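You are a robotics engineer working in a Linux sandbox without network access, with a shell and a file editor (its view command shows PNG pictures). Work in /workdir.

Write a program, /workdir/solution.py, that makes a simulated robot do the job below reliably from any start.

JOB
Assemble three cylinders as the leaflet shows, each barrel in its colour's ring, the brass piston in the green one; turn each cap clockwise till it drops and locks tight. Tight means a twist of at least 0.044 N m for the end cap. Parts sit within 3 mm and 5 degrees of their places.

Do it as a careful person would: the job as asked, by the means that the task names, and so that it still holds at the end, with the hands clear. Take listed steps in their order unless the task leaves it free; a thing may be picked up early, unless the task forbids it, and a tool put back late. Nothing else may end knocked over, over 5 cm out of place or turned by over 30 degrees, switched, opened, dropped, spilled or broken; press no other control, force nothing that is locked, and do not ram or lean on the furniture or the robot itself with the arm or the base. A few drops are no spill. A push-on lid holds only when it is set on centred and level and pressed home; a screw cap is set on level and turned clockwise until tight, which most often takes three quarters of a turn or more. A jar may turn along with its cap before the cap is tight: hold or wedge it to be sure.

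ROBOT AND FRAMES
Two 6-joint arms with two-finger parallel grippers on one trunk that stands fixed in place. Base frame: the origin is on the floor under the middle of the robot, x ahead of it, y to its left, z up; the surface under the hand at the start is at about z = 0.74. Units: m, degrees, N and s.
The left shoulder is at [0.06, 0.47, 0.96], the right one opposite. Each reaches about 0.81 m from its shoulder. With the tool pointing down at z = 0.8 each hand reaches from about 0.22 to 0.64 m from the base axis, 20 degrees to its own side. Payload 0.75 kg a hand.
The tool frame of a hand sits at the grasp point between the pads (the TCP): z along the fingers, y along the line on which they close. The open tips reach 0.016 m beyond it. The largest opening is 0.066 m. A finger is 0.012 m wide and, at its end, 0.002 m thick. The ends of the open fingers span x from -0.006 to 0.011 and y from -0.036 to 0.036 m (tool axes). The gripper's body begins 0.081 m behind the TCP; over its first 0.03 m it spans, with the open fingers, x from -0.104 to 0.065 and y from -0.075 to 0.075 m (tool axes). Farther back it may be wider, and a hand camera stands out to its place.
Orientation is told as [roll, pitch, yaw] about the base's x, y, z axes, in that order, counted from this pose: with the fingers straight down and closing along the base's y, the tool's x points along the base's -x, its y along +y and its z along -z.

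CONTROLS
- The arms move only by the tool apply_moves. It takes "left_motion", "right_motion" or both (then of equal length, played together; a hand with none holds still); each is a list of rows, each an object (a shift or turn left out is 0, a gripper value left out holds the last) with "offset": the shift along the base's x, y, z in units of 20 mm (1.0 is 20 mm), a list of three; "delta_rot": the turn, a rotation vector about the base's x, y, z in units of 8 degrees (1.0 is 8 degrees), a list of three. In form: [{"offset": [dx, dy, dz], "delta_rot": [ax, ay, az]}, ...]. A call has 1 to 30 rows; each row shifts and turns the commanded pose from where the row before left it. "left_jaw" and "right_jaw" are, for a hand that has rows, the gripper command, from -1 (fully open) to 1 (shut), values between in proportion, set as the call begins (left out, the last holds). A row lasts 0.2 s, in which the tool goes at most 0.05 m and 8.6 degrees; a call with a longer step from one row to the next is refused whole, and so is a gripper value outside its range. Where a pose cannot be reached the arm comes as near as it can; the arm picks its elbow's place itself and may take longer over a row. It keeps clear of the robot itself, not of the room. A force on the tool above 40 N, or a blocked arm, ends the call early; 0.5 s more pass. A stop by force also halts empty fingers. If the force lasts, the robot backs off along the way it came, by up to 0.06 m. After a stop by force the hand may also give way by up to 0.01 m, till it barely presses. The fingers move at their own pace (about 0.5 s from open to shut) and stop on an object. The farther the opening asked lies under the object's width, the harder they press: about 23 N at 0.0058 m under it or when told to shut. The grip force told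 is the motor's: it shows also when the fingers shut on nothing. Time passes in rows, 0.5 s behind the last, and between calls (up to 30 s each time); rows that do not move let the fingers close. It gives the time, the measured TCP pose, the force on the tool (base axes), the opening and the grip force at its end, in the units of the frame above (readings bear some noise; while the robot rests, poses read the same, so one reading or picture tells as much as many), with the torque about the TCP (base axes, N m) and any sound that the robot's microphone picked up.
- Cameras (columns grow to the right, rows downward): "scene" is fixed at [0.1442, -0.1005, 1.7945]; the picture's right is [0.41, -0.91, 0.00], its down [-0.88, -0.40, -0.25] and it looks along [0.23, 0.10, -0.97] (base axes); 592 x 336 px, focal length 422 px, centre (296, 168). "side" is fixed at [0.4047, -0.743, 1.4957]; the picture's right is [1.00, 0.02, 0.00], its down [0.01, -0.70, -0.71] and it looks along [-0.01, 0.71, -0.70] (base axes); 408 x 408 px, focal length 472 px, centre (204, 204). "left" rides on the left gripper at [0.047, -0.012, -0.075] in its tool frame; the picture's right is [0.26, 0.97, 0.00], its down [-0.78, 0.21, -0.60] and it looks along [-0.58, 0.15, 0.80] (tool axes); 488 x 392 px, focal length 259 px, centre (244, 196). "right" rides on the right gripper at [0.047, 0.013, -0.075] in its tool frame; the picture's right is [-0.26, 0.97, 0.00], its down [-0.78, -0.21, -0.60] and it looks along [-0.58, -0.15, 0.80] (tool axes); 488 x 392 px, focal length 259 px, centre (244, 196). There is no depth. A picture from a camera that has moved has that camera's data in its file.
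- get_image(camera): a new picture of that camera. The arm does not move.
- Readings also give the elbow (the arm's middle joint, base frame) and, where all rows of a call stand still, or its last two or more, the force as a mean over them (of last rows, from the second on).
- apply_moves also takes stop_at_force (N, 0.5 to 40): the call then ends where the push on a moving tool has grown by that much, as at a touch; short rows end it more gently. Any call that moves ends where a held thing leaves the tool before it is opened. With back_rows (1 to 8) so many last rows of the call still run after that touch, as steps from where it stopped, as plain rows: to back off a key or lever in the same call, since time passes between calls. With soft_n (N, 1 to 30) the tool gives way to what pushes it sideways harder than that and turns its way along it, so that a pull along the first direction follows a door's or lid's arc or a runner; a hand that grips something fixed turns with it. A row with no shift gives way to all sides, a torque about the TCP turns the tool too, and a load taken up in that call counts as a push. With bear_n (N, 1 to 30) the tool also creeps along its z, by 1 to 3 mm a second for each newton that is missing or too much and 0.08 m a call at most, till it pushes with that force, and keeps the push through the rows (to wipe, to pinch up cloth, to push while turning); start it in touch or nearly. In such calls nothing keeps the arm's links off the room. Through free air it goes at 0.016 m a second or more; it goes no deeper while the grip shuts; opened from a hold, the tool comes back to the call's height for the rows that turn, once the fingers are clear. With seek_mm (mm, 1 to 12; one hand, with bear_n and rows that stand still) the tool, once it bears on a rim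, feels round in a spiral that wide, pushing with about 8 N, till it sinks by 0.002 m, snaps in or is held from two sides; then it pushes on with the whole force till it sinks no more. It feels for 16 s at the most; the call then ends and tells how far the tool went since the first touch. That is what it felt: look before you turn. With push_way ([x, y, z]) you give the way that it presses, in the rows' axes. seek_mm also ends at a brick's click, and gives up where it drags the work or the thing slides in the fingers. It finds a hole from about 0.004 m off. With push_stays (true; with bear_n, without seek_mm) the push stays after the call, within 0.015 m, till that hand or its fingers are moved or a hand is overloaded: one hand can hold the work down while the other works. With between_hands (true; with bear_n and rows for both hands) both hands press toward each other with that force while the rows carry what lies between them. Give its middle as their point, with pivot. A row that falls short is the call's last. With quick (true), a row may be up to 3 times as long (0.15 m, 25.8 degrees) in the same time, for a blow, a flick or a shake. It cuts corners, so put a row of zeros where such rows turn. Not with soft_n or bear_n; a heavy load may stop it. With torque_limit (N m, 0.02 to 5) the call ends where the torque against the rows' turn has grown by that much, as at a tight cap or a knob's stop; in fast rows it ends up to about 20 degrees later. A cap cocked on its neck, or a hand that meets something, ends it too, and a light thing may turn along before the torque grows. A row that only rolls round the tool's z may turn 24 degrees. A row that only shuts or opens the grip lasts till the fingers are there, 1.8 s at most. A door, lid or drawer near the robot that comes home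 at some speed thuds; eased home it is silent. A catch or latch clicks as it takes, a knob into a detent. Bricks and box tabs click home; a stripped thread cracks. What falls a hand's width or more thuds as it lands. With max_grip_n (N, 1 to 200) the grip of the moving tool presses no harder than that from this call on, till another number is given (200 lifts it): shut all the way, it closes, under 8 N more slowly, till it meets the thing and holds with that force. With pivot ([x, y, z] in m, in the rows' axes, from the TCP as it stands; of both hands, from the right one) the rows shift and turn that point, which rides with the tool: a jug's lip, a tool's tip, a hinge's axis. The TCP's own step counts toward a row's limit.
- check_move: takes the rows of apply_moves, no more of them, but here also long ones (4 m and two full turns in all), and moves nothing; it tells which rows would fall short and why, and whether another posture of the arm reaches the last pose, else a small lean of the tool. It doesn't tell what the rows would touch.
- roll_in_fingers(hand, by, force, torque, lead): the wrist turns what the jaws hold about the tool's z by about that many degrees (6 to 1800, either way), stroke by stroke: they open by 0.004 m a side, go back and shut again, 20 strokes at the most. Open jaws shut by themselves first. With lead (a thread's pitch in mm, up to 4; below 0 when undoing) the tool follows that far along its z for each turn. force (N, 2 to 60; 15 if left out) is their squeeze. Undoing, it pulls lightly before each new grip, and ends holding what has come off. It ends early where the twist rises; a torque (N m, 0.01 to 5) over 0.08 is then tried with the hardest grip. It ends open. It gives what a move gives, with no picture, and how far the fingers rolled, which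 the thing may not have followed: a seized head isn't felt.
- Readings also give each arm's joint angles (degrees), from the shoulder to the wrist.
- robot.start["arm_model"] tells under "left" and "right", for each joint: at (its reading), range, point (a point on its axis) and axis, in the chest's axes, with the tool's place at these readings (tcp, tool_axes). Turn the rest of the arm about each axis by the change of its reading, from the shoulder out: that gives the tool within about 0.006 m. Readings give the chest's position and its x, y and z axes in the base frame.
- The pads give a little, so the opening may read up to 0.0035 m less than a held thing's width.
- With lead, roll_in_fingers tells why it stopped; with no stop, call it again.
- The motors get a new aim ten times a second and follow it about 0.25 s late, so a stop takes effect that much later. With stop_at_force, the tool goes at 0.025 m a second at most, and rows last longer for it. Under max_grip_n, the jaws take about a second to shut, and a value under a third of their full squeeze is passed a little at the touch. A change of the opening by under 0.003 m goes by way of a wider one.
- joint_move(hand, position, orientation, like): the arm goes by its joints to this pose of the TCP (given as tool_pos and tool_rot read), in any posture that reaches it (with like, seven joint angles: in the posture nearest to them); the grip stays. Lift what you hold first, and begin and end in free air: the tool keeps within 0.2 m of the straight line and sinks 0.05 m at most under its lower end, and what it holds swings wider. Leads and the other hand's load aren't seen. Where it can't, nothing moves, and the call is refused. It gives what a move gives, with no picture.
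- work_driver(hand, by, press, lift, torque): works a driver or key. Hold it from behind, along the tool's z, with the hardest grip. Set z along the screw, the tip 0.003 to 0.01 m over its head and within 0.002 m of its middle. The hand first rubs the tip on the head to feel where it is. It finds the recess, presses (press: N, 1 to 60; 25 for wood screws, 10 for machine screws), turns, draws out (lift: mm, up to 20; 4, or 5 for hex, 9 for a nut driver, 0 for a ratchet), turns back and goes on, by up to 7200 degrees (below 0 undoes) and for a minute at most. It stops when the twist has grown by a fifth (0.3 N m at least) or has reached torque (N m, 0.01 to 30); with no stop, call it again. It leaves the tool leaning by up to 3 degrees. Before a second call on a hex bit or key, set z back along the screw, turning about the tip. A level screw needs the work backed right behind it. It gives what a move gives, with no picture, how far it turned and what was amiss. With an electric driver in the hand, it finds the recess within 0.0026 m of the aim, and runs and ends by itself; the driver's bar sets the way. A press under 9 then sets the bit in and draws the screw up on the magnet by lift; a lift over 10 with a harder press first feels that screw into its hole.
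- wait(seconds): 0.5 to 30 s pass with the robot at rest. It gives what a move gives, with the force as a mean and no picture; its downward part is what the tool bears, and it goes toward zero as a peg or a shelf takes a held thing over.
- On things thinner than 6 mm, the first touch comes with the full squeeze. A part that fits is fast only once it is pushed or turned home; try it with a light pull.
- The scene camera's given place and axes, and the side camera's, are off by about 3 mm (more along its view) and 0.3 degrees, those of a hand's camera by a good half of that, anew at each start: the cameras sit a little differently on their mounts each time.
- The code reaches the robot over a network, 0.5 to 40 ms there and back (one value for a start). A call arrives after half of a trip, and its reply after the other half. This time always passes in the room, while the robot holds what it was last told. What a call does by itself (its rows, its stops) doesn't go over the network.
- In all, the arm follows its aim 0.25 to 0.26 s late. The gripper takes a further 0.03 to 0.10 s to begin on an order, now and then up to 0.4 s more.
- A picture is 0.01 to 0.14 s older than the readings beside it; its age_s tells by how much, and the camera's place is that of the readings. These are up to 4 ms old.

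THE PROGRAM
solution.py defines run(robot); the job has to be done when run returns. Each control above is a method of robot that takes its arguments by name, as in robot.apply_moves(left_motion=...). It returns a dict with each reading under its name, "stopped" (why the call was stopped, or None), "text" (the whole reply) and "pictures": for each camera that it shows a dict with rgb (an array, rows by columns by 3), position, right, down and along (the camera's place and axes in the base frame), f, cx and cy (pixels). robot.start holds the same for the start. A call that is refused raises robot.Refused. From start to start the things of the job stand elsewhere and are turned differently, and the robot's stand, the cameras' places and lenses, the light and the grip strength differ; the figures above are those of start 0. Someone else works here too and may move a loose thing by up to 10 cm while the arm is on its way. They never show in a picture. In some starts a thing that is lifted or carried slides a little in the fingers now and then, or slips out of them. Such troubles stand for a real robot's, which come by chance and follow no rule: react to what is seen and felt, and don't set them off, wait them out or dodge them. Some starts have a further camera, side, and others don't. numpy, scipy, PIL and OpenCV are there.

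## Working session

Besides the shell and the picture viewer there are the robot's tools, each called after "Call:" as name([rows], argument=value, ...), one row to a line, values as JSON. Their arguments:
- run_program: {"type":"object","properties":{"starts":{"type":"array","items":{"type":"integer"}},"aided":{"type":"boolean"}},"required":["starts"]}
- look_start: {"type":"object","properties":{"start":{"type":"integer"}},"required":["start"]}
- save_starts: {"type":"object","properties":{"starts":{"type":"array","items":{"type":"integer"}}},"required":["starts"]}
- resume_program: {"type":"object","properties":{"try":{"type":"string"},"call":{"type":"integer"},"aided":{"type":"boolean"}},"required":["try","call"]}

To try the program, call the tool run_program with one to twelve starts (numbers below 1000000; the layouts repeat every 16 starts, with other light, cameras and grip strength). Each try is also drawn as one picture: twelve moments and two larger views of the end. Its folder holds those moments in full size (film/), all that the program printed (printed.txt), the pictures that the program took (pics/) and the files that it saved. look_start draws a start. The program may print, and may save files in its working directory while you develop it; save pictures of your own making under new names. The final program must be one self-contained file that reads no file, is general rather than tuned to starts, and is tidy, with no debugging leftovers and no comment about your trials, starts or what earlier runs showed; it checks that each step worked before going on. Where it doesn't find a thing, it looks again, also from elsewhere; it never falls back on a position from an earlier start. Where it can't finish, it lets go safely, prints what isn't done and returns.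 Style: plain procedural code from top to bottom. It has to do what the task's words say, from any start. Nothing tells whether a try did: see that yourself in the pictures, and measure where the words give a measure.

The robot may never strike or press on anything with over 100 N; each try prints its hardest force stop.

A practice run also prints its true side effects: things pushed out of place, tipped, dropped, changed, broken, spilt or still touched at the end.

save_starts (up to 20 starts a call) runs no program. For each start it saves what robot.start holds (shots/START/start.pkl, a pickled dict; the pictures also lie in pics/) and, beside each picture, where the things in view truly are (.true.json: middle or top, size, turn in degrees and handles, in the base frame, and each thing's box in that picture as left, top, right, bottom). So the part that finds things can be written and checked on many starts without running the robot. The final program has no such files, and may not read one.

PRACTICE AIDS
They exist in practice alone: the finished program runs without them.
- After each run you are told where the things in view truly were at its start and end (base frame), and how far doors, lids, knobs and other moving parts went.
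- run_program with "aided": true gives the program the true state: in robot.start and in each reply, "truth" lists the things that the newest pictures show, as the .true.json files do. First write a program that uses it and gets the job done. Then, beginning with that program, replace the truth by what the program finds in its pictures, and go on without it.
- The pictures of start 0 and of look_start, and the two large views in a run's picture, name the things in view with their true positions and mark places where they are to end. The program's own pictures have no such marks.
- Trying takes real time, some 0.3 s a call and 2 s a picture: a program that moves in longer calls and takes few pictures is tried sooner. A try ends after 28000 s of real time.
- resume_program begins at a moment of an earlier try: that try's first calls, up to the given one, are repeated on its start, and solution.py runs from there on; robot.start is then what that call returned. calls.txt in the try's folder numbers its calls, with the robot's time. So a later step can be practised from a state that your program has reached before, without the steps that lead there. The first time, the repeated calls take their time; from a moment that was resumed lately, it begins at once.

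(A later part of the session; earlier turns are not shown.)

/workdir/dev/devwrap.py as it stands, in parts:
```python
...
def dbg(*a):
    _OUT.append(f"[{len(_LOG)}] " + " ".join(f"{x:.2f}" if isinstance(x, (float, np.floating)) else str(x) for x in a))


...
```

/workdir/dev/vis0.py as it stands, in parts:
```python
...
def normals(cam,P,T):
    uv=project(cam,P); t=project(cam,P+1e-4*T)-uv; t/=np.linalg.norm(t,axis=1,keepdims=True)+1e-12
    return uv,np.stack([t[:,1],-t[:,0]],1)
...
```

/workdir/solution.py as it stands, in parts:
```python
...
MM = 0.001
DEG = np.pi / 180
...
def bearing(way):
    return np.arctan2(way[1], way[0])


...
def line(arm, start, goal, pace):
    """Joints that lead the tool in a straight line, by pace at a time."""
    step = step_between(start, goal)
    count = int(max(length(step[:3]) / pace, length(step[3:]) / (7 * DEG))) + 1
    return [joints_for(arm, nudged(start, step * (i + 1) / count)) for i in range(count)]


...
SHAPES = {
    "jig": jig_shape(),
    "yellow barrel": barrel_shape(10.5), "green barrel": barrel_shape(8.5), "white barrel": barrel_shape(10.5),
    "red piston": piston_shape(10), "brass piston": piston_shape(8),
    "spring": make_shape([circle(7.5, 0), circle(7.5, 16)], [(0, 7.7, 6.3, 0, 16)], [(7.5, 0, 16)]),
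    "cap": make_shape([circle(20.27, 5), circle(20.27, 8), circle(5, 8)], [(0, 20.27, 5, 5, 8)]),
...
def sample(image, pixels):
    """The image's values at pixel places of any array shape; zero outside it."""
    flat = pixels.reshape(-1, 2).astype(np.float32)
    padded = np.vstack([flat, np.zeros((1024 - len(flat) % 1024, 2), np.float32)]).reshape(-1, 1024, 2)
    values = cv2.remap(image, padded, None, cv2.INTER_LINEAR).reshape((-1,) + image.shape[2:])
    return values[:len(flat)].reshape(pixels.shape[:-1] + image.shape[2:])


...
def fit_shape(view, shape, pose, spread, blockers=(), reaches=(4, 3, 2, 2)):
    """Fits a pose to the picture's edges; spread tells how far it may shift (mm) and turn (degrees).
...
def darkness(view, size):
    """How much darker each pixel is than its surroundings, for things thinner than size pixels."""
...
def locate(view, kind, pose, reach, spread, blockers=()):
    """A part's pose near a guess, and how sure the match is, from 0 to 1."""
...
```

```bash
cd /workdir && sed -n 1000,1370p solution.py
```

```text
def look_at(world, arms, place, back, **choice):
    """Goes to look at a place with one of these arms; gives the view, or None if the place is out of reach."""
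    arm, pose = viewpoint(world, arms, np.array(place), back, **choice)
    if arm is None:
        return None
    travel(world, arm, pose, FULL_OPENING)
    if not arm["camera known"]:
        calibrate_camera(arm)
    return hand_view(arm) if world["jig"] is None else look(world, arm)


def scene_view(world):
    """A new picture from the fixed camera. Until the jig is found, it is looked for in that."""
    picture = world["robot"].get_image(camera="scene")["pictures"]["scene"]
    view = make_view(picture, camera_pose(picture))
    guess = find_jig(view) if world["jig"] is None else None
    if guess is not None:
        jig, share, _ = fit_shape(view, SHAPES["jig"], guess, (5, 5, 0.1, 0.01, 0.01, 3), reaches=(3, 2, 2))
        world["jig"] = jig
    return view


def doubt(world, part):
    """How much surer a find must be, where such a part has been gone for in vain."""
    return 0.12 * sum(kind == part["kind"] and length(place - part["pose"][:2, 3]) < 12 * MM
                      for kind, place in world["misses"])


def note_parts(world, view):
    """Adds what a view shows to the list of loose parts; of two that overlap, the surer one stays."""
    for kind in sorted({kind for kind, _ in steps_left(world)}):
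        for part in spot_parts(world, view, kind):
            rivals = [other for other in world["loose"] if length(other["pose"][:2, 3] - part["pose"][:2, 3])
                      < max(SIZES[kind][0] + SIZES[other["kind"]][0] - 4 * MM, 18 * MM * (other["kind"] == kind))]
            needed = [other["score"] + (part["range"] - other["range"]) * (other["kind"] == kind) for other in rivals]
            if part["score"] > max([(0.48 if kind == "spring" else 0.6) + doubt(world, part), *needed]):
                forget(world, *rivals)
                world["loose"].append(part)


def forget(world, *parts):
    for group in ("loose", "fitted"):
        world[group] = [other for other in world[group] if not any(other is part for part in parts)]


def survey(world):
    """Finds the jig, the leaflet, the mat and the parts, and learns the errors of both arms."""
    for arm in world["arms"]:
        hold_here(arm)
        park(world, arm)
    scene, views = scene_view(world), []
    for arm, (x, y) in itertools.product(world["arms"], OVERVIEW):
        views.append(look_at(world, [arm], (x, y * SIDES[arm["hand"]], TABLE), 0.29))
        if world["jig"] is None:
            scene_view(world)
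    views = [view for view in views if view]
    if world["jig"] is None:
        guesses = [guess for guess in map(find_jig, views) if guess is not None]
        if not guesses:
            raise RuntimeError("the jig is nowhere to be seen")
        world["jig"] = nudged(guesses[0], np.median([step_between(guesses[0], guess) for guess in guesses], 0))
    for view in views:
        sight_jig(world, view)
    world["leaflet"] = find_leaflet([scene, *views], world["jig"])
    for arm, (shift, back, yaw, tilt) in itertools.product(world["arms"][::-1], PROBES):
        side = SIDES[arm["hand"]]
        place = world["jig"][:3, 3] + (0, shift * side, 0)
        yaws = bearing(place - SHOULDER[arm["hand"]]) + side * (yaw + np.arange(-20, 21, 10)) * DEG
        views.append(look_at(world, [arm], place, back, yaws=yaws, best_tilt=tilt * DEG))
    for view in filter(None, views):
        reckon_camera(view)
        note_parts(world, view)
        world["mat"] += sample(colour_map(view, "mat") - 0.65 * view["clear"], project(view, FIELD))
    world["stand"] = [part["pose"] for part in world["loose"] if part["kind"] == "cap"]


def loose_parts(world, kind):
    return [part for part in world["loose"] if part["kind"] == kind]


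def look_round(world, kind, place):
    """Notes the parts that show round a place, and looks closer where a part of this kind merely seems to be."""
    view = look_at(world, world["arms"], place, 0.2)
    if view is None:
        return
    note_parts(world, view)
    hints = [part for part in spot_parts(world, view, kind) if part["score"] > 0.3 + doubt(world, part)]
    for hint in sorted(hints, key=lambda part: -part["score"])[:2]:
        if not loose_parts(world, kind):
            view = look_at(world, world["arms"], hint["pose"][:3, 3], 0.06)
            if view and examine(view, hint, 10 * MM) and looks_right(view, kind, hint["pose"]):
                world["loose"].append(hint)


def search(world, kind):
    """Looks for a part: first round the place where one was lost, then all over the table."""
    jig = world["jig"][:3, 3]
    places = list(grid([jig[0] - 0.14, jig[0] + 0.16], jig[1] + np.linspace(-0.36, 0.36, 5), [TABLE]))
    places.sort(key=lambda place: length(place - world["lost at"]))
    for place in [(*world["lost at"][:2], TABLE), *places]:
        look_round(world, kind, place + 0.06 * (world["vain searches"] > 0) * rot_z(2.4 * world["vain searches"])[:, 0])
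        if loose_parts(world, kind):
            return
    world["misses"].clear()
    world["vain searches"] += 1
    raise RuntimeError(f"no {kind} is to be seen")


def depth_spread(kind):
    """How far a fit may move a part along the line of sight; the distance of a small part hardly shows."""
    return 1.0 if SIZES[kind][0] > 15 * MM else 0.05


def examine(view, part, reach):
    """Refits a loose part's pose to a close view, and tells whether its shape is there.

    One side of the part may be propped up on the white edge of the jig or the tray.
    """
    kind = part["kind"]
    pose, score = locate(view, kind, part["pose"], reach, (5, 5, depth_spread(kind), 0.5, 0.5, 0.01))
    beside = project(view, pose[:3, 3] + circle(SIZES[kind][0] / MM + 3, 0)[:, :3])
    if score < 0.75 and (kind == "spring" or sample(colour_map(view, "white"), beside).mean() > 0.05):
        propped = frame((0, 0, SIZES[kind][0] * (np.sin(18 * DEG) - np.sin(lean(pose)))), rot_y(18 * DEG))
        guesses = [pose] + [frame(pose[:3, 3], rot_z(yaw)) @ propped @ frame(axes=rot_z(bearing(pose[:, 0]) - yaw))
                            for yaw in YAWS[::6]]
        leaning, better = max((locate(view, kind, guess, 4 * MM, (5, 5, depth_spread(kind), 10, 10, 0.01))
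                               for guess in guesses), key=lambda fit: fit[1])
        if better > score + 0.1:
            pose, score = leaning, better
    if score > 0.38:
        part.update(pose=pose, score=score, range=0.0)
    return score > 0.38


def turned_to_gap(view, barrel):
    """A barrel's pose with its x axis through one of the three dark gaps between its ledges."""
    points = circle(16.5, 25, count=72)[:, :3]
    pixels = project(view, carry(barrel, points))
    shown = sample(view["clear"], pixels) > 0.99
    angle, light = bearing(points.T)[shown], np.log(sample(view["image"], pixels).sum(1) + 20)[shown]
    waves = np.column_stack([wave(k * angle) for k in (3, 1, 0) for wave in (np.cos, np.sin)])
    third = np.linalg.lstsq(waves, light, rcond=None)[0][:2]
    return barrel @ frame(axes=rot_z(bearing(-third) / 3))


def turned_to_lug(view, cap):
    """A cap's pose with its x axis through one of the three lugs that show under its rim from the side."""
    points = circle(16.5, 0.3, count=120)[:, :3]
    eye = carry(invert(cap), view["camera"][:3, 3])
    pixels = project(view, carry(cap, points))
    angle = bearing(points.T)
    shown = (np.cos(angle - bearing(eye)) > 0.3) & (sample(view["clear"], pixels) > 0.99)
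    shown &= ~hidden(points, eye, np.array([(0, 20.6, -1, 5, 8)]) * MM)
    orange = sample(view["image"], pixels)[shown] @ (1, 0, -1)
    turns = np.arange(0, 120, 2) * DEG
    lugs = np.cos(3 * (angle[shown] - turns[:, None])) > np.cos(33 * DEG)
    return cap @ frame(axes=rot_z(turns[np.argmax(lugs @ (orange - np.percentile(orange, 70)))]))


# ---------------------------------------------------------------- picking up and setting down

# For each sort of part, in millimetres: the fingertips' height on it, its width there, and the grip in newtons.
GRIPS = {"barrel": (14, 39.2, 200), "piston": (13.5, 7, 200), "spring": (9.5, 14.7, 8), "cap": (3.5, 39.2, 200)}
# In millimetres above the jig's plate: the mouth that a part enters, and the seat on which it ends.
MOUTHS = {"barrel": 7.8, "piston": 23.4, "spring": 23.4, "cap": 25}
SEATS = {"barrel": 0, "piston": 2.5, "spring": 7, "cap": 21}
# The tilt of the hand at which each sort is handled best.
BEST_TILTS = {"barrel": -20 * DEG, "piston": -20 * DEG, "spring": -25 * DEG, "cap": 5 * DEG}
TIPS = np.array([(10, 0, 16.4), (-1.2, 0, 16.6)]) * MM
RELAY_COST = 4.0
SLIDES = np.array([0, 3, 6, 9]) * MM
# For fitting a part in the fingers: the spread, the swings in degrees that are tried, the margin by which
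# a slide or a swing must match better, and the least match that is trusted.
IN_HAND = {"barrel": ((1.5, 0.6, 1, 1, 4, 1), [0], 0.06, 0.35),
           "piston": ((1.5, 0.12, 0.05, 0.05, 4, 0.05), [0], 0.12, 0.35),
           "spring": ((1.5, 0.5, 0.05, 4, 8, 0.05), [0, -15, 15], 0.05, 0.64),
           "cap": ((1.5, 0.6, 1, 1, 4, 1), [0], 0.06, 0.35)}


def sort_of(kind):
    return kind.split()[-1]


def open_width(kind):
    return (GRIPS[sort_of(kind)][1] + 13) * MM


def grip_pose(kind, pose, yaw, tilt):
    """The hand's pose for gripping a part that has this pose."""
    hand = hand_pose(np.zeros(3), yaw, tilt)
    height = GRIPS[sort_of(kind)][0] * MM - carry(hand, TIPS)[:, 2].min()
    return frame(carry(pose, (0, 0, height))) @ hand


def grip_costs(world, kind, pose):
    """How awkward it is to hold a part at this pose, for each arm, tilt and yaw."""
    boxes = obstacles(world, but=pose[:3, 3])
    return np.array([[[strain(arm, grip_pose(kind, pose, yaw, tilt), open_width(kind), boxes)
                       + 3 * (tilt - BEST_TILTS[sort_of(kind)]) ** 2
                       for yaw in YAWS] for tilt in TILTS] for arm in world["arms"]])


def cheapest(world, costs):
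    arm, tilt, yaw = np.unravel_index(costs.argmin(), costs.shape)
    return world["arms"][arm], TILTS[tilt], YAWS[yaw]


def plan_grip(world, part, seat):
    """For each arm, tilt and yaw: the cost of bringing the part to its seat, and whether one grip will do."""
    take, give = grip_costs(world, part["kind"], part["pose"]), grip_costs(world, part["kind"], seat)
    relayed = give.min() + RELAY_COST * (1 + 2 * world["relays"])
    if part.get("lugs known"):
        turn = round((bearing(part["pose"][:, 0]) - bearing(seat[:, 0])) / YAWS[1])
        give = np.min([np.roll(give, turn + k * len(YAWS) // 3, 2) for k in range(3)], 0)
    else:
        give = np.broadcast_to(give.min(2, keepdims=True), give.shape)
    return take + np.minimum(give, relayed), give < relayed


def lose(world, part):
    forget(world, part)
    world["lost at"] = part["pose"][:3, 3]
    world["misses"].append((part["kind"], part["pose"][:2, 3]))
    raise RuntimeError(f"the {part['kind']} is not where it was")


def read_lugs(world, cap):
    view = look_at(world, world["arms"], carry(cap["pose"], (0, 0, 16 * MM)), 0.03, tilts=np.array([30, 35, 40]) * DEG,
                   best_tilt=40 * DEG)
    if not view or not examine(view, cap, 15 * MM):
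        lose(world, cap)
    cap.update({"pose": turned_to_lug(view, cap["pose"]), "lugs known": True})


def approach(world, part, seat):
    """Brings a hand over the part; gives the arm, the grip's yaw and tilt, and whether that grip reaches the seat."""
    chosen = None
    for _ in range(3):
        costs, direct = plan_grip(world, part, seat)
        if chosen is not None and costs[chosen] < costs.min() + 1.5:
            break
        if costs.min() >= HOPELESS:
            lose(world, part)
        chosen = np.unravel_index(costs.argmin(), costs.shape)
        arm, tilt, yaw = cheapest(world, costs)
        travel(world, arm, raised(grip_pose(part["kind"], part["pose"], yaw, tilt), 0.04 * np.cos(tilt)), FULL_OPENING)
        view = look(world, arm)
        there = examine(view, part, 15 * MM) and (tilt > 33 * DEG or looks_right(view, part["kind"], part["pose"]))
        if not there:
            forget(world, part)
        note_parts(world, view)
        if not there:
            lose(world, part)
    return arm, yaw, tilt, direct[chosen]


def pick_up(world, arm, part, yaw, tilt):
    """Grips the part that the hand hovers over, and lifts it."""
    kind = part["kind"]
    tips, width, force = GRIPS[sort_of(kind)]
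    above = SIZES[kind][1] + (6 - tips) * MM
    glide(arm, raised(grip_pose(kind, part["pose"], yaw, tilt), above), **jaw_order(arm, open_width(kind)))
    if not examine(hand_view(arm), part, 4 * MM):
        lose(world, part)
    goal = grip_pose(kind, part["pose"], yaw, tilt)
    settle(arm, raised(goal, above), across=1.5 * MM, upward=3 * MM)
    glide(arm, goal, pace=3 * MM)
    settle(arm, goal, upward=(0.7 if kind == "cap" else 1.3) * MM, tries=10)
    set_jaws(arm, 0, force, rows=8)
    if abs(arm["opening"] / MM - width) > 2.5:
        raise RuntimeError(f"the fingers have missed the {kind}")
    forget(world, part)
    pose = invert(true_pose(arm)) @ part["pose"]
    squared = nudged(pose, np.r_[0, -pose[1, 3], 0, np.cross(pose[:3, 2], pose[:3, 2] * (1, 0, 1))])
    arm["held"] = dict(part, pose=squared, gripped=squared)
    glide(arm, raised(goal, 0.03))
    check_hold(hand_view(arm))


def is_holding(arm):
    return arm["held"] is not None and abs(arm["opening"] / MM - GRIPS[sort_of(arm["held"]["kind"])][1]) < 3


def check_hold(view):
    """Refits the pose of the part in the fingers, but for its spin. It may have slid, and a spring may have swung."""
    arm, kind, gripped = view["arm"], view["held"]["kind"], view["held"]["gripped"]
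    if not is_holding(arm):
        raise RuntimeError(f"the {kind} has slipped")
    spread, swings, margin, least = IN_HAND[sort_of(kind)]
    guesses = [frame(PINCH, rot_y(swing * DEG)) @ frame(-PINCH) @ gripped @ frame((0, 0, -slide))
               for slide in SLIDES for swing in swings]
    fits = [locate(dict(view, camera=arm["mount"]), kind, guess, (5 * MM, 0), spread) for guess in guesses]
    pose, score = max(fits, key=lambda fit: fit[1] + margin * (fit is fits[0]))
    if score > least:
        view["held"]["pose"] = nudged(gripped, np.r_[(pose - gripped)[:3, 3], np.cross(gripped[:3, 2], pose[:3, 2])])


def holding_pose(arm, target, height=0.0):
    """The pose of the hand that has the held part at this height over the target."""
    return raised(target @ invert(arm["held"]["pose"]), height)


def easiest(world, arm, targets, turns=YAWS):
    """Of these poses for the held part, each spun by any of the turns, the least awkward one."""
    boxes = obstacles(world, but=targets[0][:3, 3])
    return min((target @ frame(axes=rot_z(turn)) for target in targets for turn in turns), key=lambda target: (
        strain(arm, holding_pose(arm, target), arm["opening"], boxes) + detour(arm, holding_pose(arm, target))))


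def let_go(arm):
    """Stops bearing down, opens the fingers a little, and rises clear. Fingers that meet a wall are eased off it."""
    drive(arm, [arm["q"]], rest=0)
    wide = min(arm["opening"] + 8 * MM, FULL_OPENING)
    set_jaws(arm, wide, rows=6)
    if arm["opening"] < wide - 3 * MM:
        set_jaws(arm, arm["opening"] - 1.3 * MM, rows=8)
    arm["held"] = None
    glide(arm, raised(true_pose(arm), 0.035), pace=5 * MM)


def free_spot(world, arms):
    """A place on the bare mat that these arms reach with ease."""
    room = cv2.distanceTransform(np.uint8(world["mat"] > 0), cv2.DIST_L2, 3)[::6, ::6].ravel() * CELL
    places, boxes = FIELD[::6, ::6].reshape(-1, 3), obstacles(world)
    room = np.minimum(room + 0.03, [gap(place[None], boxes[boxes[:, 6] > TABLE]) for place in places])
    stretch = np.max([abs(length(places[:, :2] - SHOULDER[arm["hand"]][:2]) - 0.45) for arm in arms], 0)
    return places[np.argmin(stretch + 3 * np.maximum(0.07 - room, 0) + 0.3 * length(places - world["jig"][:3, 3]))]


def set_down(world, arm, arms):
    """Stands the held part on the mat, where these arms reach it."""
    target = easiest(world, arm, [frame(free_spot(world, arms))])
    travel(world, arm, holding_pose(arm, target, 0.02))
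    check_hold(look(world, arm))
    glide(arm, holding_pose(arm, target, 8 * MM), pace=4 * MM)
    lower(arm, np.r_[foot(arm)[:2], TABLE], 6 * MM)
    spin = bearing(true_pose(arm) @ arm["held"]["pose"][:, 0])
    world["loose"].append(dict(arm["held"], pose=frame((*foot(arm)[:2], TABLE), rot_z(spin)), score=1.0, range=0.3))
    let_go(arm)


# ---------------------------------------------------------------- fitting parts

# How a part is led in: its cant in degrees, and how deep it must go in millimetres.
ENTRIES = {"barrel": (0, 4.5), "piston": (12, 7), "spring": (4, 4.3), "cap": (0, 2.8)}
SINK = 1.3 * MM


def foot(arm):
    """Where the middle of the held part's underside is."""
    return carry(true_pose(arm), arm["held"]["pose"][:3, 3])


def lower(arm, place, depth, sway=np.zeros(3), patience=0):
    """Lowers the held part's foot to a place and on by a depth, with a light push.

    While the part stands on something, it is rubbed to and fro and urged aside by sway, for patience steps.
    """
    first, sunk, rubs, aside, unloaded = true_pose(arm), 0.5 * MM, 0, np.zeros(3), [1.0]
    for _ in range(30 + patience):
        start, before = foot(arm), aside
        spare = np.median(unloaded) + (5 if start[2] > place[2] + 2.5 * MM else 1.8) - arm["push"]
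        if sunk >= 0.5 * MM:
            unloaded.append(arm["push"])
        elif spare < 0:
            rubs += 1
            aside = rubs * sway + (0.6 + 0.1 * rubs) * MM * rot_z(2.6 * rubs)[:, 0]
        if start[2] <= place[2] - depth or rubs > patience or length((place - start)[:2]) > 6 * MM:
            break
```

```bash
cd /workdir && sed -n 1370,1700p solution.py
```

```text
            break
        miss = 0.35 * (place + before - start) + aside - before
        miss = np.r_[miss[:2], -np.clip(sunk, 0, SINK), 0, 0, step_between(true_pose(arm), first)[5]]
        turns = joint_step(arm, miss, arm["held"]["pose"][:3, 3], np.array([0, 1, 0, 1, 1, 1]))
        turns[1] = -SINK * np.clip((spare + 1) / 2.5, 0.01, 1) / jacobian(arm["q"])[2, 1]
        trim(arm, turns)
        sunk = start[2] - foot(arm)[2]


def fitted_part(world, ring, sort):
    return next((part for part in world["fitted"] if part["ring"] == ring and sort_of(part["kind"]) == sort), None)


def axis_seen(world, view, ring):
    """The pose of a ring, or of the barrel in it, as a close view shows it; and how sure the match is."""
    blockers = blockers_in(world, view)
    jig, score = locate(view, "jig", world["jig"] if view["jig"] is None else view["jig"], 3 * MM,
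                        (2, 2, 1, 0.3, 0.3, 0.3), blockers)
    barrel = fitted_part(world, ring, "barrel")
    if barrel is None or not barrel["done"]:
        return ring_pose(jig, ring), score
    others = [blocker for blocker in blockers if blocker[1] is not barrel["pose"]]
    pose, share = locate(view, barrel["kind"], ring_pose(jig, ring), 1.5 * MM, (1, 1, 0.3, 0.1, 0.1, 0.01), others)
    return (pose, max(score, share)) if share > 0.3 else (ring_pose(jig, ring), score)


def sight_mouth(world, arm, ring, mouth, height):
    """Holds the part over the mouth and looks at both; gives the mouth's pose as it is seen."""
    glide(arm, holding_pose(arm, mouth, height), pace=4 * MM)
    view = look(world, arm)
    check_hold(view)
    axis, score = axis_seen(world, view, ring)
    place = carry(axis, (0, 0, MOUTHS[sort_of(arm["held"]["kind"])] * MM))
    return frame(place, mouth[:3, :3]) if score > 0.5 else mouth


def insert(world, arm, ring, seat):
    """Brings the held part into its ring or barrel, and lets it go there.

    A canted part lands with its low edge inside the mouth, and that edge leads it in. A cap is only set on.
    """
    sort = sort_of(arm["held"]["kind"])
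    cant, depth = ENTRIES[sort]
    turn = np.r_[0, 0, 0, cant * DEG * outward(arm, seat[:3, 3])[:, 1]]
    mouth = easiest(world, arm, [nudged(seat, turn), nudged(seat, -turn)], YAWS[::12 if sort == "cap" else 1])
    travel(world, arm, holding_pose(arm, mouth, 0.022))
    mouth = sight_mouth(world, arm, ring, mouth, 0.02)
    for attempt in range(4):
        mouth = sight_mouth(world, arm, ring, mouth, 9 * MM)
        sway = 2.5 * MM * mouth[:3, 2] * (1, 1, 0)
        target = frame(0.2 * MM * attempt * rot_z(2.4 * attempt)[:, 0] - 2 * sway) @ mouth
        settle(arm, holding_pose(arm, target, 8 * MM), upward=3 * MM, point=arm["held"]["pose"][:3, 3])
        lower(arm, target[:3, 3], depth * MM, sway, patience=12 * (sort != "cap"))
        miss = (foot(arm) - target[:3, 3]) / MM
        if miss[2] < -0.6 * depth or (sort == "cap" and np.all(abs(miss) < (1.5, 1.5, 3))):
            if sort == "spring":
                centring = np.r_[(mouth[:3, 3] - foot(arm))[:2], max(-depth - miss[2], 0) * MM]
                settle(arm, frame(centring) @ true_pose(arm), tries=4)
            return let_go(arm)
    glide(arm, holding_pose(arm, mouth, 0.02), pace=4 * MM)
    raise RuntimeError(f"the {sort} does not go in")


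def mouth_pose(world, kind, ring):
    barrel = fitted_part(world, ring, "barrel")
    return raised(barrel["pose"] if barrel else ring_pose(world["jig"], ring), MOUTHS[sort_of(kind)] * MM)


def choose_part(world, kind, ring):
    """The loose part of this kind that is surest and easiest to bring to the ring."""
    if not loose_parts(world, kind):
        search(world, kind)
    return min(loose_parts(world, kind), key=lambda part: (
        plan_grip(world, part, mouth_pose(world, kind, ring))[0].min() + 60 * max(0.65 - part["score"], 0)))


def fit_part(world, part, ring):
    """Moves a part: into its place if one grip will do, or else to where the next grip can."""
    kind, seat = part["kind"], mouth_pose(world, part["kind"], ring)
    if kind == "cap" and not part.get("lugs known"):
        read_lugs(world, part)
    arm, yaw, tilt, direct = approach(world, part, seat)
    pick_up(world, arm, part, yaw, tilt)
    forget(world, fitted_part(world, ring, sort_of(kind)))
    if direct:
        try:
            insert(world, arm, ring, seat)
        finally:
            if not is_holding(arm):
                pose = raised(ring_pose(world["jig"], ring), SEATS[sort_of(kind)] * MM)
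                world["fitted"].append({"kind": kind, "ring": ring, "pose": pose, "done": False, "nudges": 0})
    else:
        nearest = min(world["arms"], key=lambda other: length(seat[:3, 3] - SHOULDER[other["hand"]]))
        set_down(world, arm, [arm, nearest])
        world["relays"] += 1


# ---------------------------------------------------------------- checking the fit, and locking the caps

# A rim stands proud above this height; a cap is tight at this twist, in N m.
FLUSH, TIGHT = 1.9 * MM, 0.06
# The fingertips' height over the jig's plate for a nudge, in millimetres.
NUDGE_HEIGHTS = {"barrel": 18, "piston": 30, "spring": 28, "cap": 26.5}
PRESS = 20.0
PRESS_OPENING = 25 * MM
STROKE = np.arange(0, 91, 10) * DEG


def press_pose(top, yaw, tilt):
    """The pose in which both fingertips stand on a cap, on either side of its middle."""
    hand = hand_pose(np.zeros(3), yaw, tilt)
    tips = carry(hand, TIPS)
    return frame(top - tips[tips[:, 2] < tips[:, 2].min() + 0.5 * MM].mean(0)) @ hand


def plan_stroke(world, top):
    """The arm, tilt and first yaw that suit best for turning a cap clockwise."""
    boxes = obstacles(world, but=top)
    costs = np.array([[[strain(arm, press_pose(top, yaw, tilt), PRESS_OPENING, boxes) + 3 * abs(tilt)
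                        for yaw in YAWS] for tilt in TILTS] for arm in world["arms"]])
    costs = np.max([np.roll(costs, k, 2) for k in range(len(STROKE))], 0)
    return cheapest(world, costs)


def stroke(arm, poses, push):
    """Turns the hand through these poses; gives the twist about the vertical on the way to each."""
    twists = []
    for pose in poses[1:]:
        drive(arm, np.linspace(arm["aim"], joints_for(arm, pose), 4)[1:], rest=0, push=push)
        twists.append(arm["reply"][arm["hand"] + "_torque"][2])
    return np.array(twists)


def turn_cap(world, cap):
    """Turns a cap clockwise under the fingertips, whose push also holds its barrel; gives the last stroke's twist."""
    top = carry(cap["pose"], (0, 0, SIZES["cap"][1]))
    arm, tilt, yaw = plan_stroke(world, top)
    above = [raised(press_pose(top, yaw - turn, tilt), 0.02) for turn in STROKE]
    travel(world, arm, above[0], PRESS_OPENING)
    idle = stroke(arm, above, 0)
    for _ in range(2):
        drive(arm, [joints_for(arm, pose) for pose in above[::-1]])
        view = look(world, arm)
        pose, score = locate(view, "cap", cap["pose"], 3 * MM, (2, 2, 2, 0.5, 0.5, 0.01))
        poses = [press_pose(carry(pose, (0, 0, SIZES["cap"][1])), yaw - turn, tilt) for turn in STROKE]
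        glide(arm, raised(poses[0], 5 * MM), pace=5 * MM)
        settle(arm, raised(poses[0], 5 * MM))
        glide(arm, poses[0], pace=2 * MM)
        drive(arm, [arm["aim"]] * 5, push=np.linspace(2, PRESS, 5))
        twist = stroke(arm, poses, PRESS) - idle
        drive(arm, [arm["aim"]] * 4, rest=0, push=np.linspace(PRESS, 0, 4))
        glide(arm, raised(poses[-1], 0.02), pace=4 * MM)
    return min(np.median(twist), np.median(twist[-4:]))


def outer_fit(view, part, axis):
    """How a barrel or a cap sits, and the level way in which it would have to slide."""
    kind, seat = part["kind"], raised(axis, SEATS[sort_of(part["kind"])] * MM)
    pose, score = max((locate(view, kind, raised(seat, height * MM), reach * MM, (2, 2, 2, 5, 5, 0.01))
                       for height, reach in ((0, 5), (4, 5), (4, 18))), key=lambda fit: fit[1])
    shift, turn = step_between(seat, pose).reshape(2, 3)
    if score < 0.45 or not looks_right(view, kind, pose):
        return "missing", None
    if shift[2] + 0.7 * SIZES[kind][0] * length(turn) < FLUSH and length(shift) < 4 * MM:
        return "home", None
    return "caught" if length(turn) > 2 * DEG else "perched", np.cross(turn, (0, 0, 0.02)) - shift * (1, 1, 0)


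def inner_fit(world, view, part, axis):
    """The same for a piston or a spring: it must show inside the bore, and must not cover the bore's rim.

    A spring shows as a ring that is darker than the bore was with the piston alone.
    """
    def around(image, radius):
        return sample(image, project(view, carry(axis, circle(radius, 23, count=60)[:, :3])))

    bore = SHAPES[part["ring"] + " barrel"]["tubes"][1, 2] / MM
    rim = around(view["image"], bore + 1)
    bare = np.median(rim, 0)
    covered = (length(rim - bare) > 0.3 * length(bare)) & (around(view["clear"], bore + 1) > 0.99)
    colours = np.array([around(view["image"], radius) for radius in np.arange(4.5, bore, 0.5)])
    part["shade"] = np.percentile((3 * colours[..., :2].max(2) - 2 * colours[..., 2]).min(0), 15) / (bare.max() + 1)
    if part["kind"] == "spring":
        there = part["shade"] < 0.65 * fitted_part(world, part["ring"], "piston")["shade"]
    else:
        there = around(colour_map(view, part["kind"].split()[0]), 2.6).mean() > 0.3
    if covered.mean() > 0.06:
        return "caught", -axis[:3, :3] @ circle(3, 0, count=60)[covered, :3].mean(0)
    return "home" if there else "missing", None


def inspect(world, part):
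    """Looks how a fitted part sits; also notes how its barrel is turned."""
    sort = sort_of(part["kind"])
    place = carry(ring_pose(world["jig"], part["ring"]), (0, 0, 23 * MM))
    view = look_at(world, world["arms"], place, 0.03, best_tilt=0 if sort == "cap" else -27 * DEG)
    if view is None:
        raise RuntimeError(f"the {part['ring']} ring is out of sight")
    axis = axis_seen(world, view, part["ring"])[0]
    state, way = outer_fit(view, part, axis) if sort in ("barrel", "cap") else inner_fit(world, view, part, axis)
    if sort != "cap":
        fitted_part(world, part["ring"], "barrel")["pose"][:3, :3] = rot_z(bearing(turned_to_gap(view, axis)[:, 0]))
    return state, way


def nudge(world, part, way):
    """Slides a part that has not dropped the given way, by closing the fingers gently round its barrel's axis."""
    place = ring_pose(world["jig"], part["ring"])[:3, 3]
    shift = min(0.7 * MM, 5 * MM - length(way)) * rot_z(bearing(way))[:, 0]
    shift[2] = (NUDGE_HEIGHTS[sort_of(part["kind"])] - GRIPS["cap"][0]) * MM
    costs = grip_costs(world, "cap", frame(place + shift * (0, 0, 1))) + 20 * np.cos(YAWS - bearing(way)) ** 2
    arm, tilt, yaw = cheapest(world, costs)
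    travel(world, arm, raised(grip_pose("cap", frame(place + shift), yaw, tilt), 0.02), 58 * MM)
    place = axis_seen(world, look(world, arm), part["ring"])[0][:3, 3]
    goal = grip_pose("cap", frame(place + shift), yaw, tilt)
    glide(arm, goal, pace=3 * MM)
    if settle(arm, goal, across=0.6 * MM, upward=0.8 * MM) or settle(arm, goal, across=1.2 * MM, upward=1.2 * MM):
        set_jaws(arm, 0, 3, rows=8)
    let_go(arm)


def finish_part(world, part):
    """Looks at a fitted part, and helps it on if it has not dropped; a cap that has is turned until it is tight."""
    state, way = inspect(world, part)
    is_cap, twist = part["kind"] == "cap", part.pop("twist", 0.0)
    if state == "missing":
        lose(world, part)
    elif is_cap and state != "home" and part["nudges"] >= (3 if state == "caught" else 1):
        # Its lugs rest on the barrel's ledges, so it is set on anew, a little farther clockwise.
        pose = mouth_pose(world, "cap", part["ring"]) @ frame((0, 0, -MM), rot_z(37 * DEG))
        fit_part(world, {"kind": "cap", "pose": pose, "lugs known": True}, part["ring"])
    elif state != "home":
        part["nudges"] += 1
        nudge(world, part, way)
    elif is_cap and twist < TIGHT:
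        part["twist"] = turn_cap(world, part)
    else:
        part["done"] = True


# ---------------------------------------------------------------- the job

STEPS = ([(ring + " barrel", ring) for ring in RINGS]
         + [("brass piston" if ring == "green" else "red piston", ring) for ring in RINGS]
         + [(kind, ring) for kind in ("spring", "cap") for ring in RINGS])
ATTEMPTS, MISHAPS = 30, 10


def is_done(world, kind, ring):
    part = fitted_part(world, ring, sort_of(kind))
    return part is not None and part["done"]


def steps_left(world):
    return [step for step in STEPS if not is_done(world, *step)]


def free_hands(world):
    """Sets down what a hand still holds, and lifts both hands clear of the work."""
    for arm in world["arms"]:
        if is_holding(arm):
            set_down(world, arm, [arm])
        elif not arm["parked"]:
            if arm["held"] is not None:
                world["lost at"] = foot(arm)
            let_go(arm)


def do_step(world, kind, ring):
    world["relays"], mishaps, trouble = 0, 0, None
    for _ in range(ATTEMPTS):
        try:
            if trouble:
                free_hands(world)
            trouble, part = None, fitted_part(world, ring, sort_of(kind))
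            if part is None:
                fit_part(world, choose_part(world, kind, ring), ring)
            else:
                finish_part(world, part)
        except (RuntimeError, world["robot"].Refused) as error:
            trouble, mishaps = error, mishaps + 1
            if mishaps == MISHAPS:
                raise
        if is_done(world, kind, ring):
            return
    raise RuntimeError(f"the {kind} for the {ring} ring does not go home")


def withdraw(world):
    """Leaves both hands empty and clear of the work."""
    for _ in range(3):
        try:
            free_hands(world)
            for arm in world["arms"]:
                park(world, arm)
            return
        except (RuntimeError, world["robot"].Refused) as trouble:
            print("Hindered in withdrawing:", trouble)


def run(robot):
    world = {"robot": robot, "arms": [new_arm(robot, hand) for hand in SIDES], "jig": None, "leaflet": None,
             "mat": np.zeros(FIELD.shape[:2]), "stand": [], "loose": [], "fitted": [], "misses": [],
             "vain searches": 0}
    try:
        survey(world)
        world["lost at"] = world["jig"][:3, 3]
        for kind, ring in STEPS:
            do_step(world, kind, ring)
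    except (RuntimeError, robot.Refused) as trouble:
        print("Stopped:", trouble)
    withdraw(world)
    for kind, ring in steps_left(world):
        print(f"Not done: the {kind} for the {ring} ring")
```

```bash
cd /workdir && cat > dev/lint.py <<'EOF'
import ast,sys,collections,builtins
src=open('/workdir/solution.py').read()
tree=ast.parse(src)
for i,l in enumerate(src.splitlines(),1):
    if len(l)>120: print('long',i,len(l))
    if l.rstrip()!=l: print('trailing',i)
loads=collections.Counter(n.id for n in ast.walk(tree) if isinstance(n,ast.Name) and isinstance(n.ctx,ast.Load))
top=set()
for n in tree.body:
    if isinstance(n,ast.FunctionDef):
        if n.name in top: print('dup',n.name)
        top.add(n.name)
        if not loads[n.name] and n.name!='run': print('unused func',n.name)
    elif isinstance(n,ast.Assign):
        for t in n.targets:
            for m in ast.walk(t):
                if isinstance(m,ast.Name):
                    if m.id in top: print('dup',m.id)
                    top.add(m.id)
                    if not loads[m.id]: print('unused const',m.id)
    elif isinstance(n,(ast.Import,ast.ImportFrom)):
        for a in n.names:
            nm=a.asname or a.name; top.add(nm)
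            if not loads[nm]: print('unused import',nm)
for n in tree.body:
    if isinstance(n,ast.FunctionDef):
        st={m.id for m in ast.walk(n) if isinstance(m,ast.Name) and isinstance(m.ctx,ast.Store)}
        args={a.arg for m in ast.walk(n) if isinstance(m,(ast.FunctionDef,ast.Lambda)) for a in m.args.args+m.args.kwonlyargs+[x for x in (m.args.vararg,m.args.kwarg) if x]}
        inner={m.name for m in ast.walk(n) if isinstance(m,(ast.FunctionDef,ast.ExceptHandler)) and m.name}
        ld={m.id for m in ast.walk(n) if isinstance(m,ast.Name) and isinstance(m.ctx,ast.Load)}
        for v in (st|args)-ld-{'_'}: print('unused local',n.name,v)
        for v in ld-st-args-top-inner-set(dir(builtins)): print('undefined',n.name,v)
        for v in (st|args)&top: print('shadow',n.name,v)
keys=collections.Counter(n.value for n in ast.walk(tree) if isinstance(n,ast.Constant) and isinstance(n.value,str) and len(n.value)<16)
print([k for k,c in keys.items() if c==1])
EOF
python3 dev/lint.py; grep -n '#' solution.py | grep -v -- '-----' | cut -c1-170; grep -c '#D' lib/*.py; cat dev/e
```

```text
long 745 121
shadow edges_near line
unused local scene_view share
unused local turn_cap score
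['yellow barrel', 'green barrel', 'max_grip_n', '_jaw', 'position', 'no ', ' is to be seen', 'gripped', ' does not go in', 'perched', '_grip_width', 'offset', 'delta_rot', 'down', 'along', ' has slipped', 'Stopped:', 'Not done: the ', ' ring', 'rgb', '_tool_pos', '_motion', 'cx', 'cy', '_tool_rot']
82:# Spread of the arm's errors: joint offsets, sag per metre of lever, shift of the stand.
143:# Half the dead band that friction gives each joint, its droop per metre of lever, its stiffness in N m per radian.
365:# Radius and height of each kind of part.
367:# Half the depth, half the width and the height of the leaflet, which stands like a tent.
369:# One finger in the tool frame, in millimetres, with y counted outward from its pad.
661:# Hue in degrees, narrowness, and the saturation at which a colour counts fully.
817:# An obstacle is an upright box with rounded corners: x, y, yaw, half length, half width, radius, top.
819:# The robot keeps these points of its hand this far from its stand.
955:# Places on the left arm's side that are looked at from high up; the right arm's are their mirror images.
957:# Looks at the jig from unlike postures: shift along it, distance, yaw from the shoulder's bearing, tilt.
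1163:# For each sort of part, in millimetres: the fingertips' height on it, its width there, and the grip in newtons.
1165:# In millimetres above the jig's plate: the mouth that a part enters, and the seat on which it ends.
1168:# The tilt of the hand at which each sort is handled best.
1173:# For fitting a part in the fingers: the spread, the swings in degrees that are tried, the margin by which
1174:# a slide or a swing must match better, and the least match that is trusted.
1345:# How a part is led in: its cant in degrees, and how deep it must go in millimetres.
1469:# A rim stands proud above this height; a cap is tight at this twist, in N m.
1471:# The fingertips' height over the jig's plate for a nudge, in millimetres.
1598:        # Its lugs rest on the barrel's ledges, so it is set on anew, a little farther clockwise.
lib/a_kin.py:0
lib/b_move.py:2
lib/c_see.py:1
lib/d_find.py:1
lib/e_plan.py:0
lib/f_survey.py:9
lib/g_handle.py:16
lib/h_finish.py:11
lib/i_run.py:2
#!/bin/bash
cd /workdir/dev; python3 -c "
import sys; sys.path.insert(0,'.')
from ed import *
exec(sys.stdin.read())"
```

```bash
cd /workdir && cat dev/ed.py; grep -n -A9 'def scene_view' lib/f_survey.py; grep -n -B1 -A2 'pose, score = locate(view, "cap"' lib/h_finish.py; grep -n '#D' lib/*.py | cut -c1-200; cat build.py
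```

```text
def sub(f,a,b,n=1):
    f=f if '/' in f else __import__('glob').glob(f'/workdir/lib/{f}*.py')[0]
    s=open(f).read(); assert s.count(a)>=1,('missing',a[:70]); assert n!=1 or s.count(a)==1,('many',a[:70]); open(f,'w').write(s.replace(a,b))
def func(f,name,new):
    import re
    f=__import__('glob').glob(f'/workdir/lib/{f}*.py')[0]; s=open(f).read()
    m=re.search(r'^def %s\(.*?(?=\n\n\n|\Z)'%name,s,re.S|re.M); assert m,name
    e=m.end(); t=new.strip('\n')
    s=s[:m.start()]+t+(s[e:] or '\n') if t else s[:m.start()-3]+(s[e:] or '\n')
    open(f,'w').write(s)
64:def scene_view(world):
65-    """A new picture from the fixed camera. Until the jig is found, it is looked for in that."""
66-    picture = world["robot"].get_image(camera="scene")["pictures"]["scene"]
67-    view = make_view(picture, camera_pose(picture))
68-    view["call"] = len(_LOG)  #D
69-    guess = find_jig(view) if world["jig"] is None else None
70-    if guess is not None:
71-        jig, share, _ = fit_shape(view, SHAPES["jig"], guess, (5, 5, 0.1, 0.01, 0.01, 3), reaches=(3, 2, 2))
72-        dbg("scene jig", share, jig[:3, 3] / MM, bearing(jig[:, 0]) / DEG)  #D
73-        world["jig"] = jig
49-        view = look(world, arm)
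50:        pose, score = locate(view, "cap", cap["pose"], 3 * MM, (2, 2, 2, 0.5, 0.5, 0.01))
51-        note("lock", view=slim(view), fits=[("cap", pose)])  #D
52-        poses = [press_pose(carry(pose, (0, 0, SIZES["cap"][1])), yaw - turn, tilt) for turn in STROKE]
lib/b_move.py:107:        dbg("  short", arm["q"] / DEG, arm["aim"] / DEG)  #D
lib/b_move.py:161:    dbg("   unsettled", miss / np.repeat([MM, DEG], 3))  #D
lib/c_see.py:150:    view.update(call=len(_LOG), opening=arm["opening"])  #D
lib/d_find.py:149:            parts[-1]["resp"] = response[tuple(np.round((place[:2] - FIELD[0, 0, :2]) / CELL).astype(int))]  #D
lib/f_survey.py:38:    dbg("    jig", arm["hand"], share, step_between(world["jig"], seen) / np.repeat([MM, DEG], 3))  #D
lib/f_survey.py:68:    view["call"] = len(_LOG)  #D
lib/f_survey.py:72:        dbg("scene jig", share, jig[:3, 3] / MM, bearing(jig[:, 0]) / DEG)  #D
lib/f_survey.py:126:        note("survey", view=slim(view))  #D
lib/f_survey.py:130:    note("mat", mat=world["mat"], jig=world["jig"], leaflet=world["leaflet"])  #D
lib/f_survey.py:131:    show_parts(world)  #D
lib/f_survey.py:143:    note("search", view=slim(view), at=np.array(place))  #D
lib/f_survey.py:188:    dbg("  examine", kind, score, step_between(part["pose"], pose)[:3] / MM, "lean", lean(pose) / DEG, tru(pose, kind))  #D
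lib/f_survey.py:189:    note("examine", view=slim(view), fits=[(kind, pose)])  #D
lib/g_handle.py:76:    dbg("  lug error", phase_error(cap["pose"], "cap", 60))  #D
lib/g_handle.py:77:    note("lugs", view=slim(view), fits=[("cap", cap["pose"])])  #D
lib/g_handle.py:91:        dbg(" plan", part["kind"], part["pose"][:3, 3] / MM, arm["hand"], "tilt", tilt / DEG, "yaw", yaw / DEG, "cost", costs.min(), direct[chosen])  #D
lib/g_handle.py:115:    dbg("  at grip", step_between(goal, true_pose(arm)) / np.repeat([MM, DEG], 3))  #D
lib/g_handle.py:117:    dbg("  closed", arm["opening"] / MM)  #D
lib/g_handle.py:142:    dbg("  slides", np.array([fit[1] for fit in fits]))  #D
lib/g_handle.py:145:    dbg("  held", score, step_between(gripped, view["held"]["pose"]) / np.repeat([MM, DEG], 3), "lean", lean(view["tool"] @ pose) / DEG, tru(view["tool"] @ pose, kind))  #D
lib/g_handle.py:146:    note("held", view=slim(view), fits=[(kind, view["tool"] @ pose)])  #D
lib/g_handle.py:167:        dbg("NOTE wall")  #D
lib/g_handle.py:185:    dbg(" set down", target[:3, 3] / MM)  #D
lib/g_handle.py:213:    trail = []  #D
lib/g_handle.py:230:        trail.append(np.r_[(foot(arm) - place) @ outward(arm, place) / MM, rubs])  #D
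lib/g_handle.py:231:    note("lower", trail=np.array(trail), kind=arm["held"]["kind"], place=place)  #D
lib/g_handle.py:232:    dbg("  lower", len(trail), (foot(arm) - place + (0, 0, depth)) / MM, rubs, tru(frame(foot(arm)), arm["held"]["kind"]))  #D
lib/g_handle.py:259:    dbg("  axis", score, (place - mouth[:3, 3]) / MM)  #D
lib/g_handle.py:260:    note("axis", view=slim(view), fits=[(ring + " barrel", axis)])  #D
lib/h_finish.py:27:    dbg(" stroke", cheapest(world, costs)[0]["hand"], np.degrees(cheapest(world, costs)[1:]), costs.min())  #D
lib/h_finish.py:51:        note("lock", view=slim(view), fits=[("cap", pose)])  #D
lib/h_finish.py:58:        dbg("  twist", twist, step_between(poses[-1], true_pose(arm))[:3] / MM, arm["push"], tru(pose, "cap"), tru(pose, cap["ring"] + " barrel"))  #D
lib/h_finish.py:70:    dbg("  " + sort_of(kind), score, np.r_[shift / MM, turn / DEG], tru(pose, kind), tru(pose, part["ring"] + " barrel"))  #D
lib/h_finish.py:71:    note("outer", view=slim(view), fits=[(kind, pose)])  #D
lib/h_finish.py:97:    dbg("  inner", part["kind"], there, part["shade"], covered.mean(), tru(axis, part["kind"]))  #D
lib/h_finish.py:98:    note("inner", view=slim(view), fits=[(part["ring"] + " barrel", axis)])  #D
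lib/h_finish.py:115:        dbg("  gap error", phase_error(fitted_part(world, part["ring"], "barrel")["pose"], part["ring"] + " barrel", 110))  #D
lib/h_finish.py:132:    dbg("NOTE n%d" % (arm["opening"] / MM))  #D
lib/h_finish.py:145:        dbg("NOTE again")  #D
lib/h_finish.py:154:        if is_cap: dbg(" LOCKED", part["ring"], tru(part["pose"], "cap"), tru(part["pose"], part["ring"] + " barrel"))  #D
lib/i_run.py:39:                dbg("STEP", kind, ring)  #D
lib/i_run.py:44:            dbg("TROUBLE", error)  #D
import sys,glob,re
# build.py [exp/file.py | dev | final] [out]
mode=sys.argv[1]; out=sys.argv[2] if len(sys.argv)>2 else 'solution.py'
src=''.join(open(f).read() for f in sorted(glob.glob('/workdir/lib/*.py')))
if mode=='final': src=''.join(l for l in src.splitlines(True) if not l.rstrip().endswith('#D'))
else:
    if mode!='dev': src+='\n\n'+open(mode).read()
    src+=open('/workdir/dev/devwrap.py').read()
compile(src,out,'exec'); open(out,'w').write(src)
```

```bash
cd /workdir && diff -rq lib lib_041; dev/e <<'EOF'
sub('f','''        jig, share, _ = fit_shape(view, SHAPES["jig"], guess, (5, 5, 0.1, 0.01, 0.01, 3), reaches=(3, 2, 2))
        dbg("scene jig", share, jig[:3, 3] / MM, bearing(jig[:, 0]) / DEG)  #D
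        world["jig"] = jig
''','''        world["jig"] = fit_shape(view, SHAPES["jig"], guess, (5, 5, 0.1, 0.01, 0.01, 3), reaches=(3, 2, 2))[0]
''')
sub('h','''pose, score = locate(view, "cap", cap["pose"], 3 * MM, (2, 2, 2, 0.5, 0.5, 0.01))''','''pose = locate(view, "cap", cap["pose"], 3 * MM, (2, 2, 2, 0.5, 0.5, 0.01))[0]''')
sub('d','''        return np.clip(4 * darkness(view, size) - 0.15, 0, 1) * lit * np.clip(1 - cv2.blur(others, (size, size)), 0.3, 1)
''','''        plain = np.clip(1 - cv2.blur(others, (size, size)), 0.3, 1)
        return np.clip(4 * darkness(view, size) - 0.15, 0, 1) * lit * plain
''')
sub('c','''    line = pixels[:, None] + steps[:, None] * normals[:, None]
''','''    probes = pixels[:, None] + steps[:, None] * normals[:, None]
''')
sub('c','''sample(view["image"], line + k * aside)''','''sample(view["image"], probes + k * aside)''')
sub('c','''sample(view["clear"], line[:, 2:-2])''','''sample(view["clear"], probes[:, 2:-2])''')
sub('c','''FINGER_COLOUR = np.array([30, 31.5, 33.3])
KNUCKLE_CORNERS = np.array([(18.8, 6, -36), (19.5, 27, -36), (27, 5.5, -45), (27, 27, -44), (-28, 6, -60),
                            (-28, 30, -60), (27, 5.5, -62), (27, 30, -62)])
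''','''KNUCKLE_CORNERS = np.array([(18.8, 6, -36), (19.5, 27, -36), (27, 5.5, -45), (27, 27, -44), (-28, 6, -60),
                            (-28, 30, -60), (27, 5.5, -62), (27, 30, -62)])
# The fingers' red, green and blue in a picture without a colour cast.
FINGER_COLOUR = np.array([30, 31.5, 33.3])
''')
sub('h','''# A rim stands proud above this height; a cap is tight at this twist, in N m.''','''# A part is home when its rim is less than this far above its place; a cap is tight at this twist, in N m.''')
EOF
python3 build.py final && python3 dev/lint.py && cp solution.py solution_042.py && cp -r lib lib_042
```

```text
['yellow barrel', 'green barrel', 'max_grip_n', '_jaw', 'position', 'no ', ' is to be seen', 'gripped', ' does not go in', 'perched', '_grip_width', 'offset', 'delta_rot', 'down', 'along', ' has slipped', 'Stopped:', 'Not done: the ', ' ring', 'rgb', '_tool_pos', '_motion', 'cx', 'cy', '_tool_rot']
```

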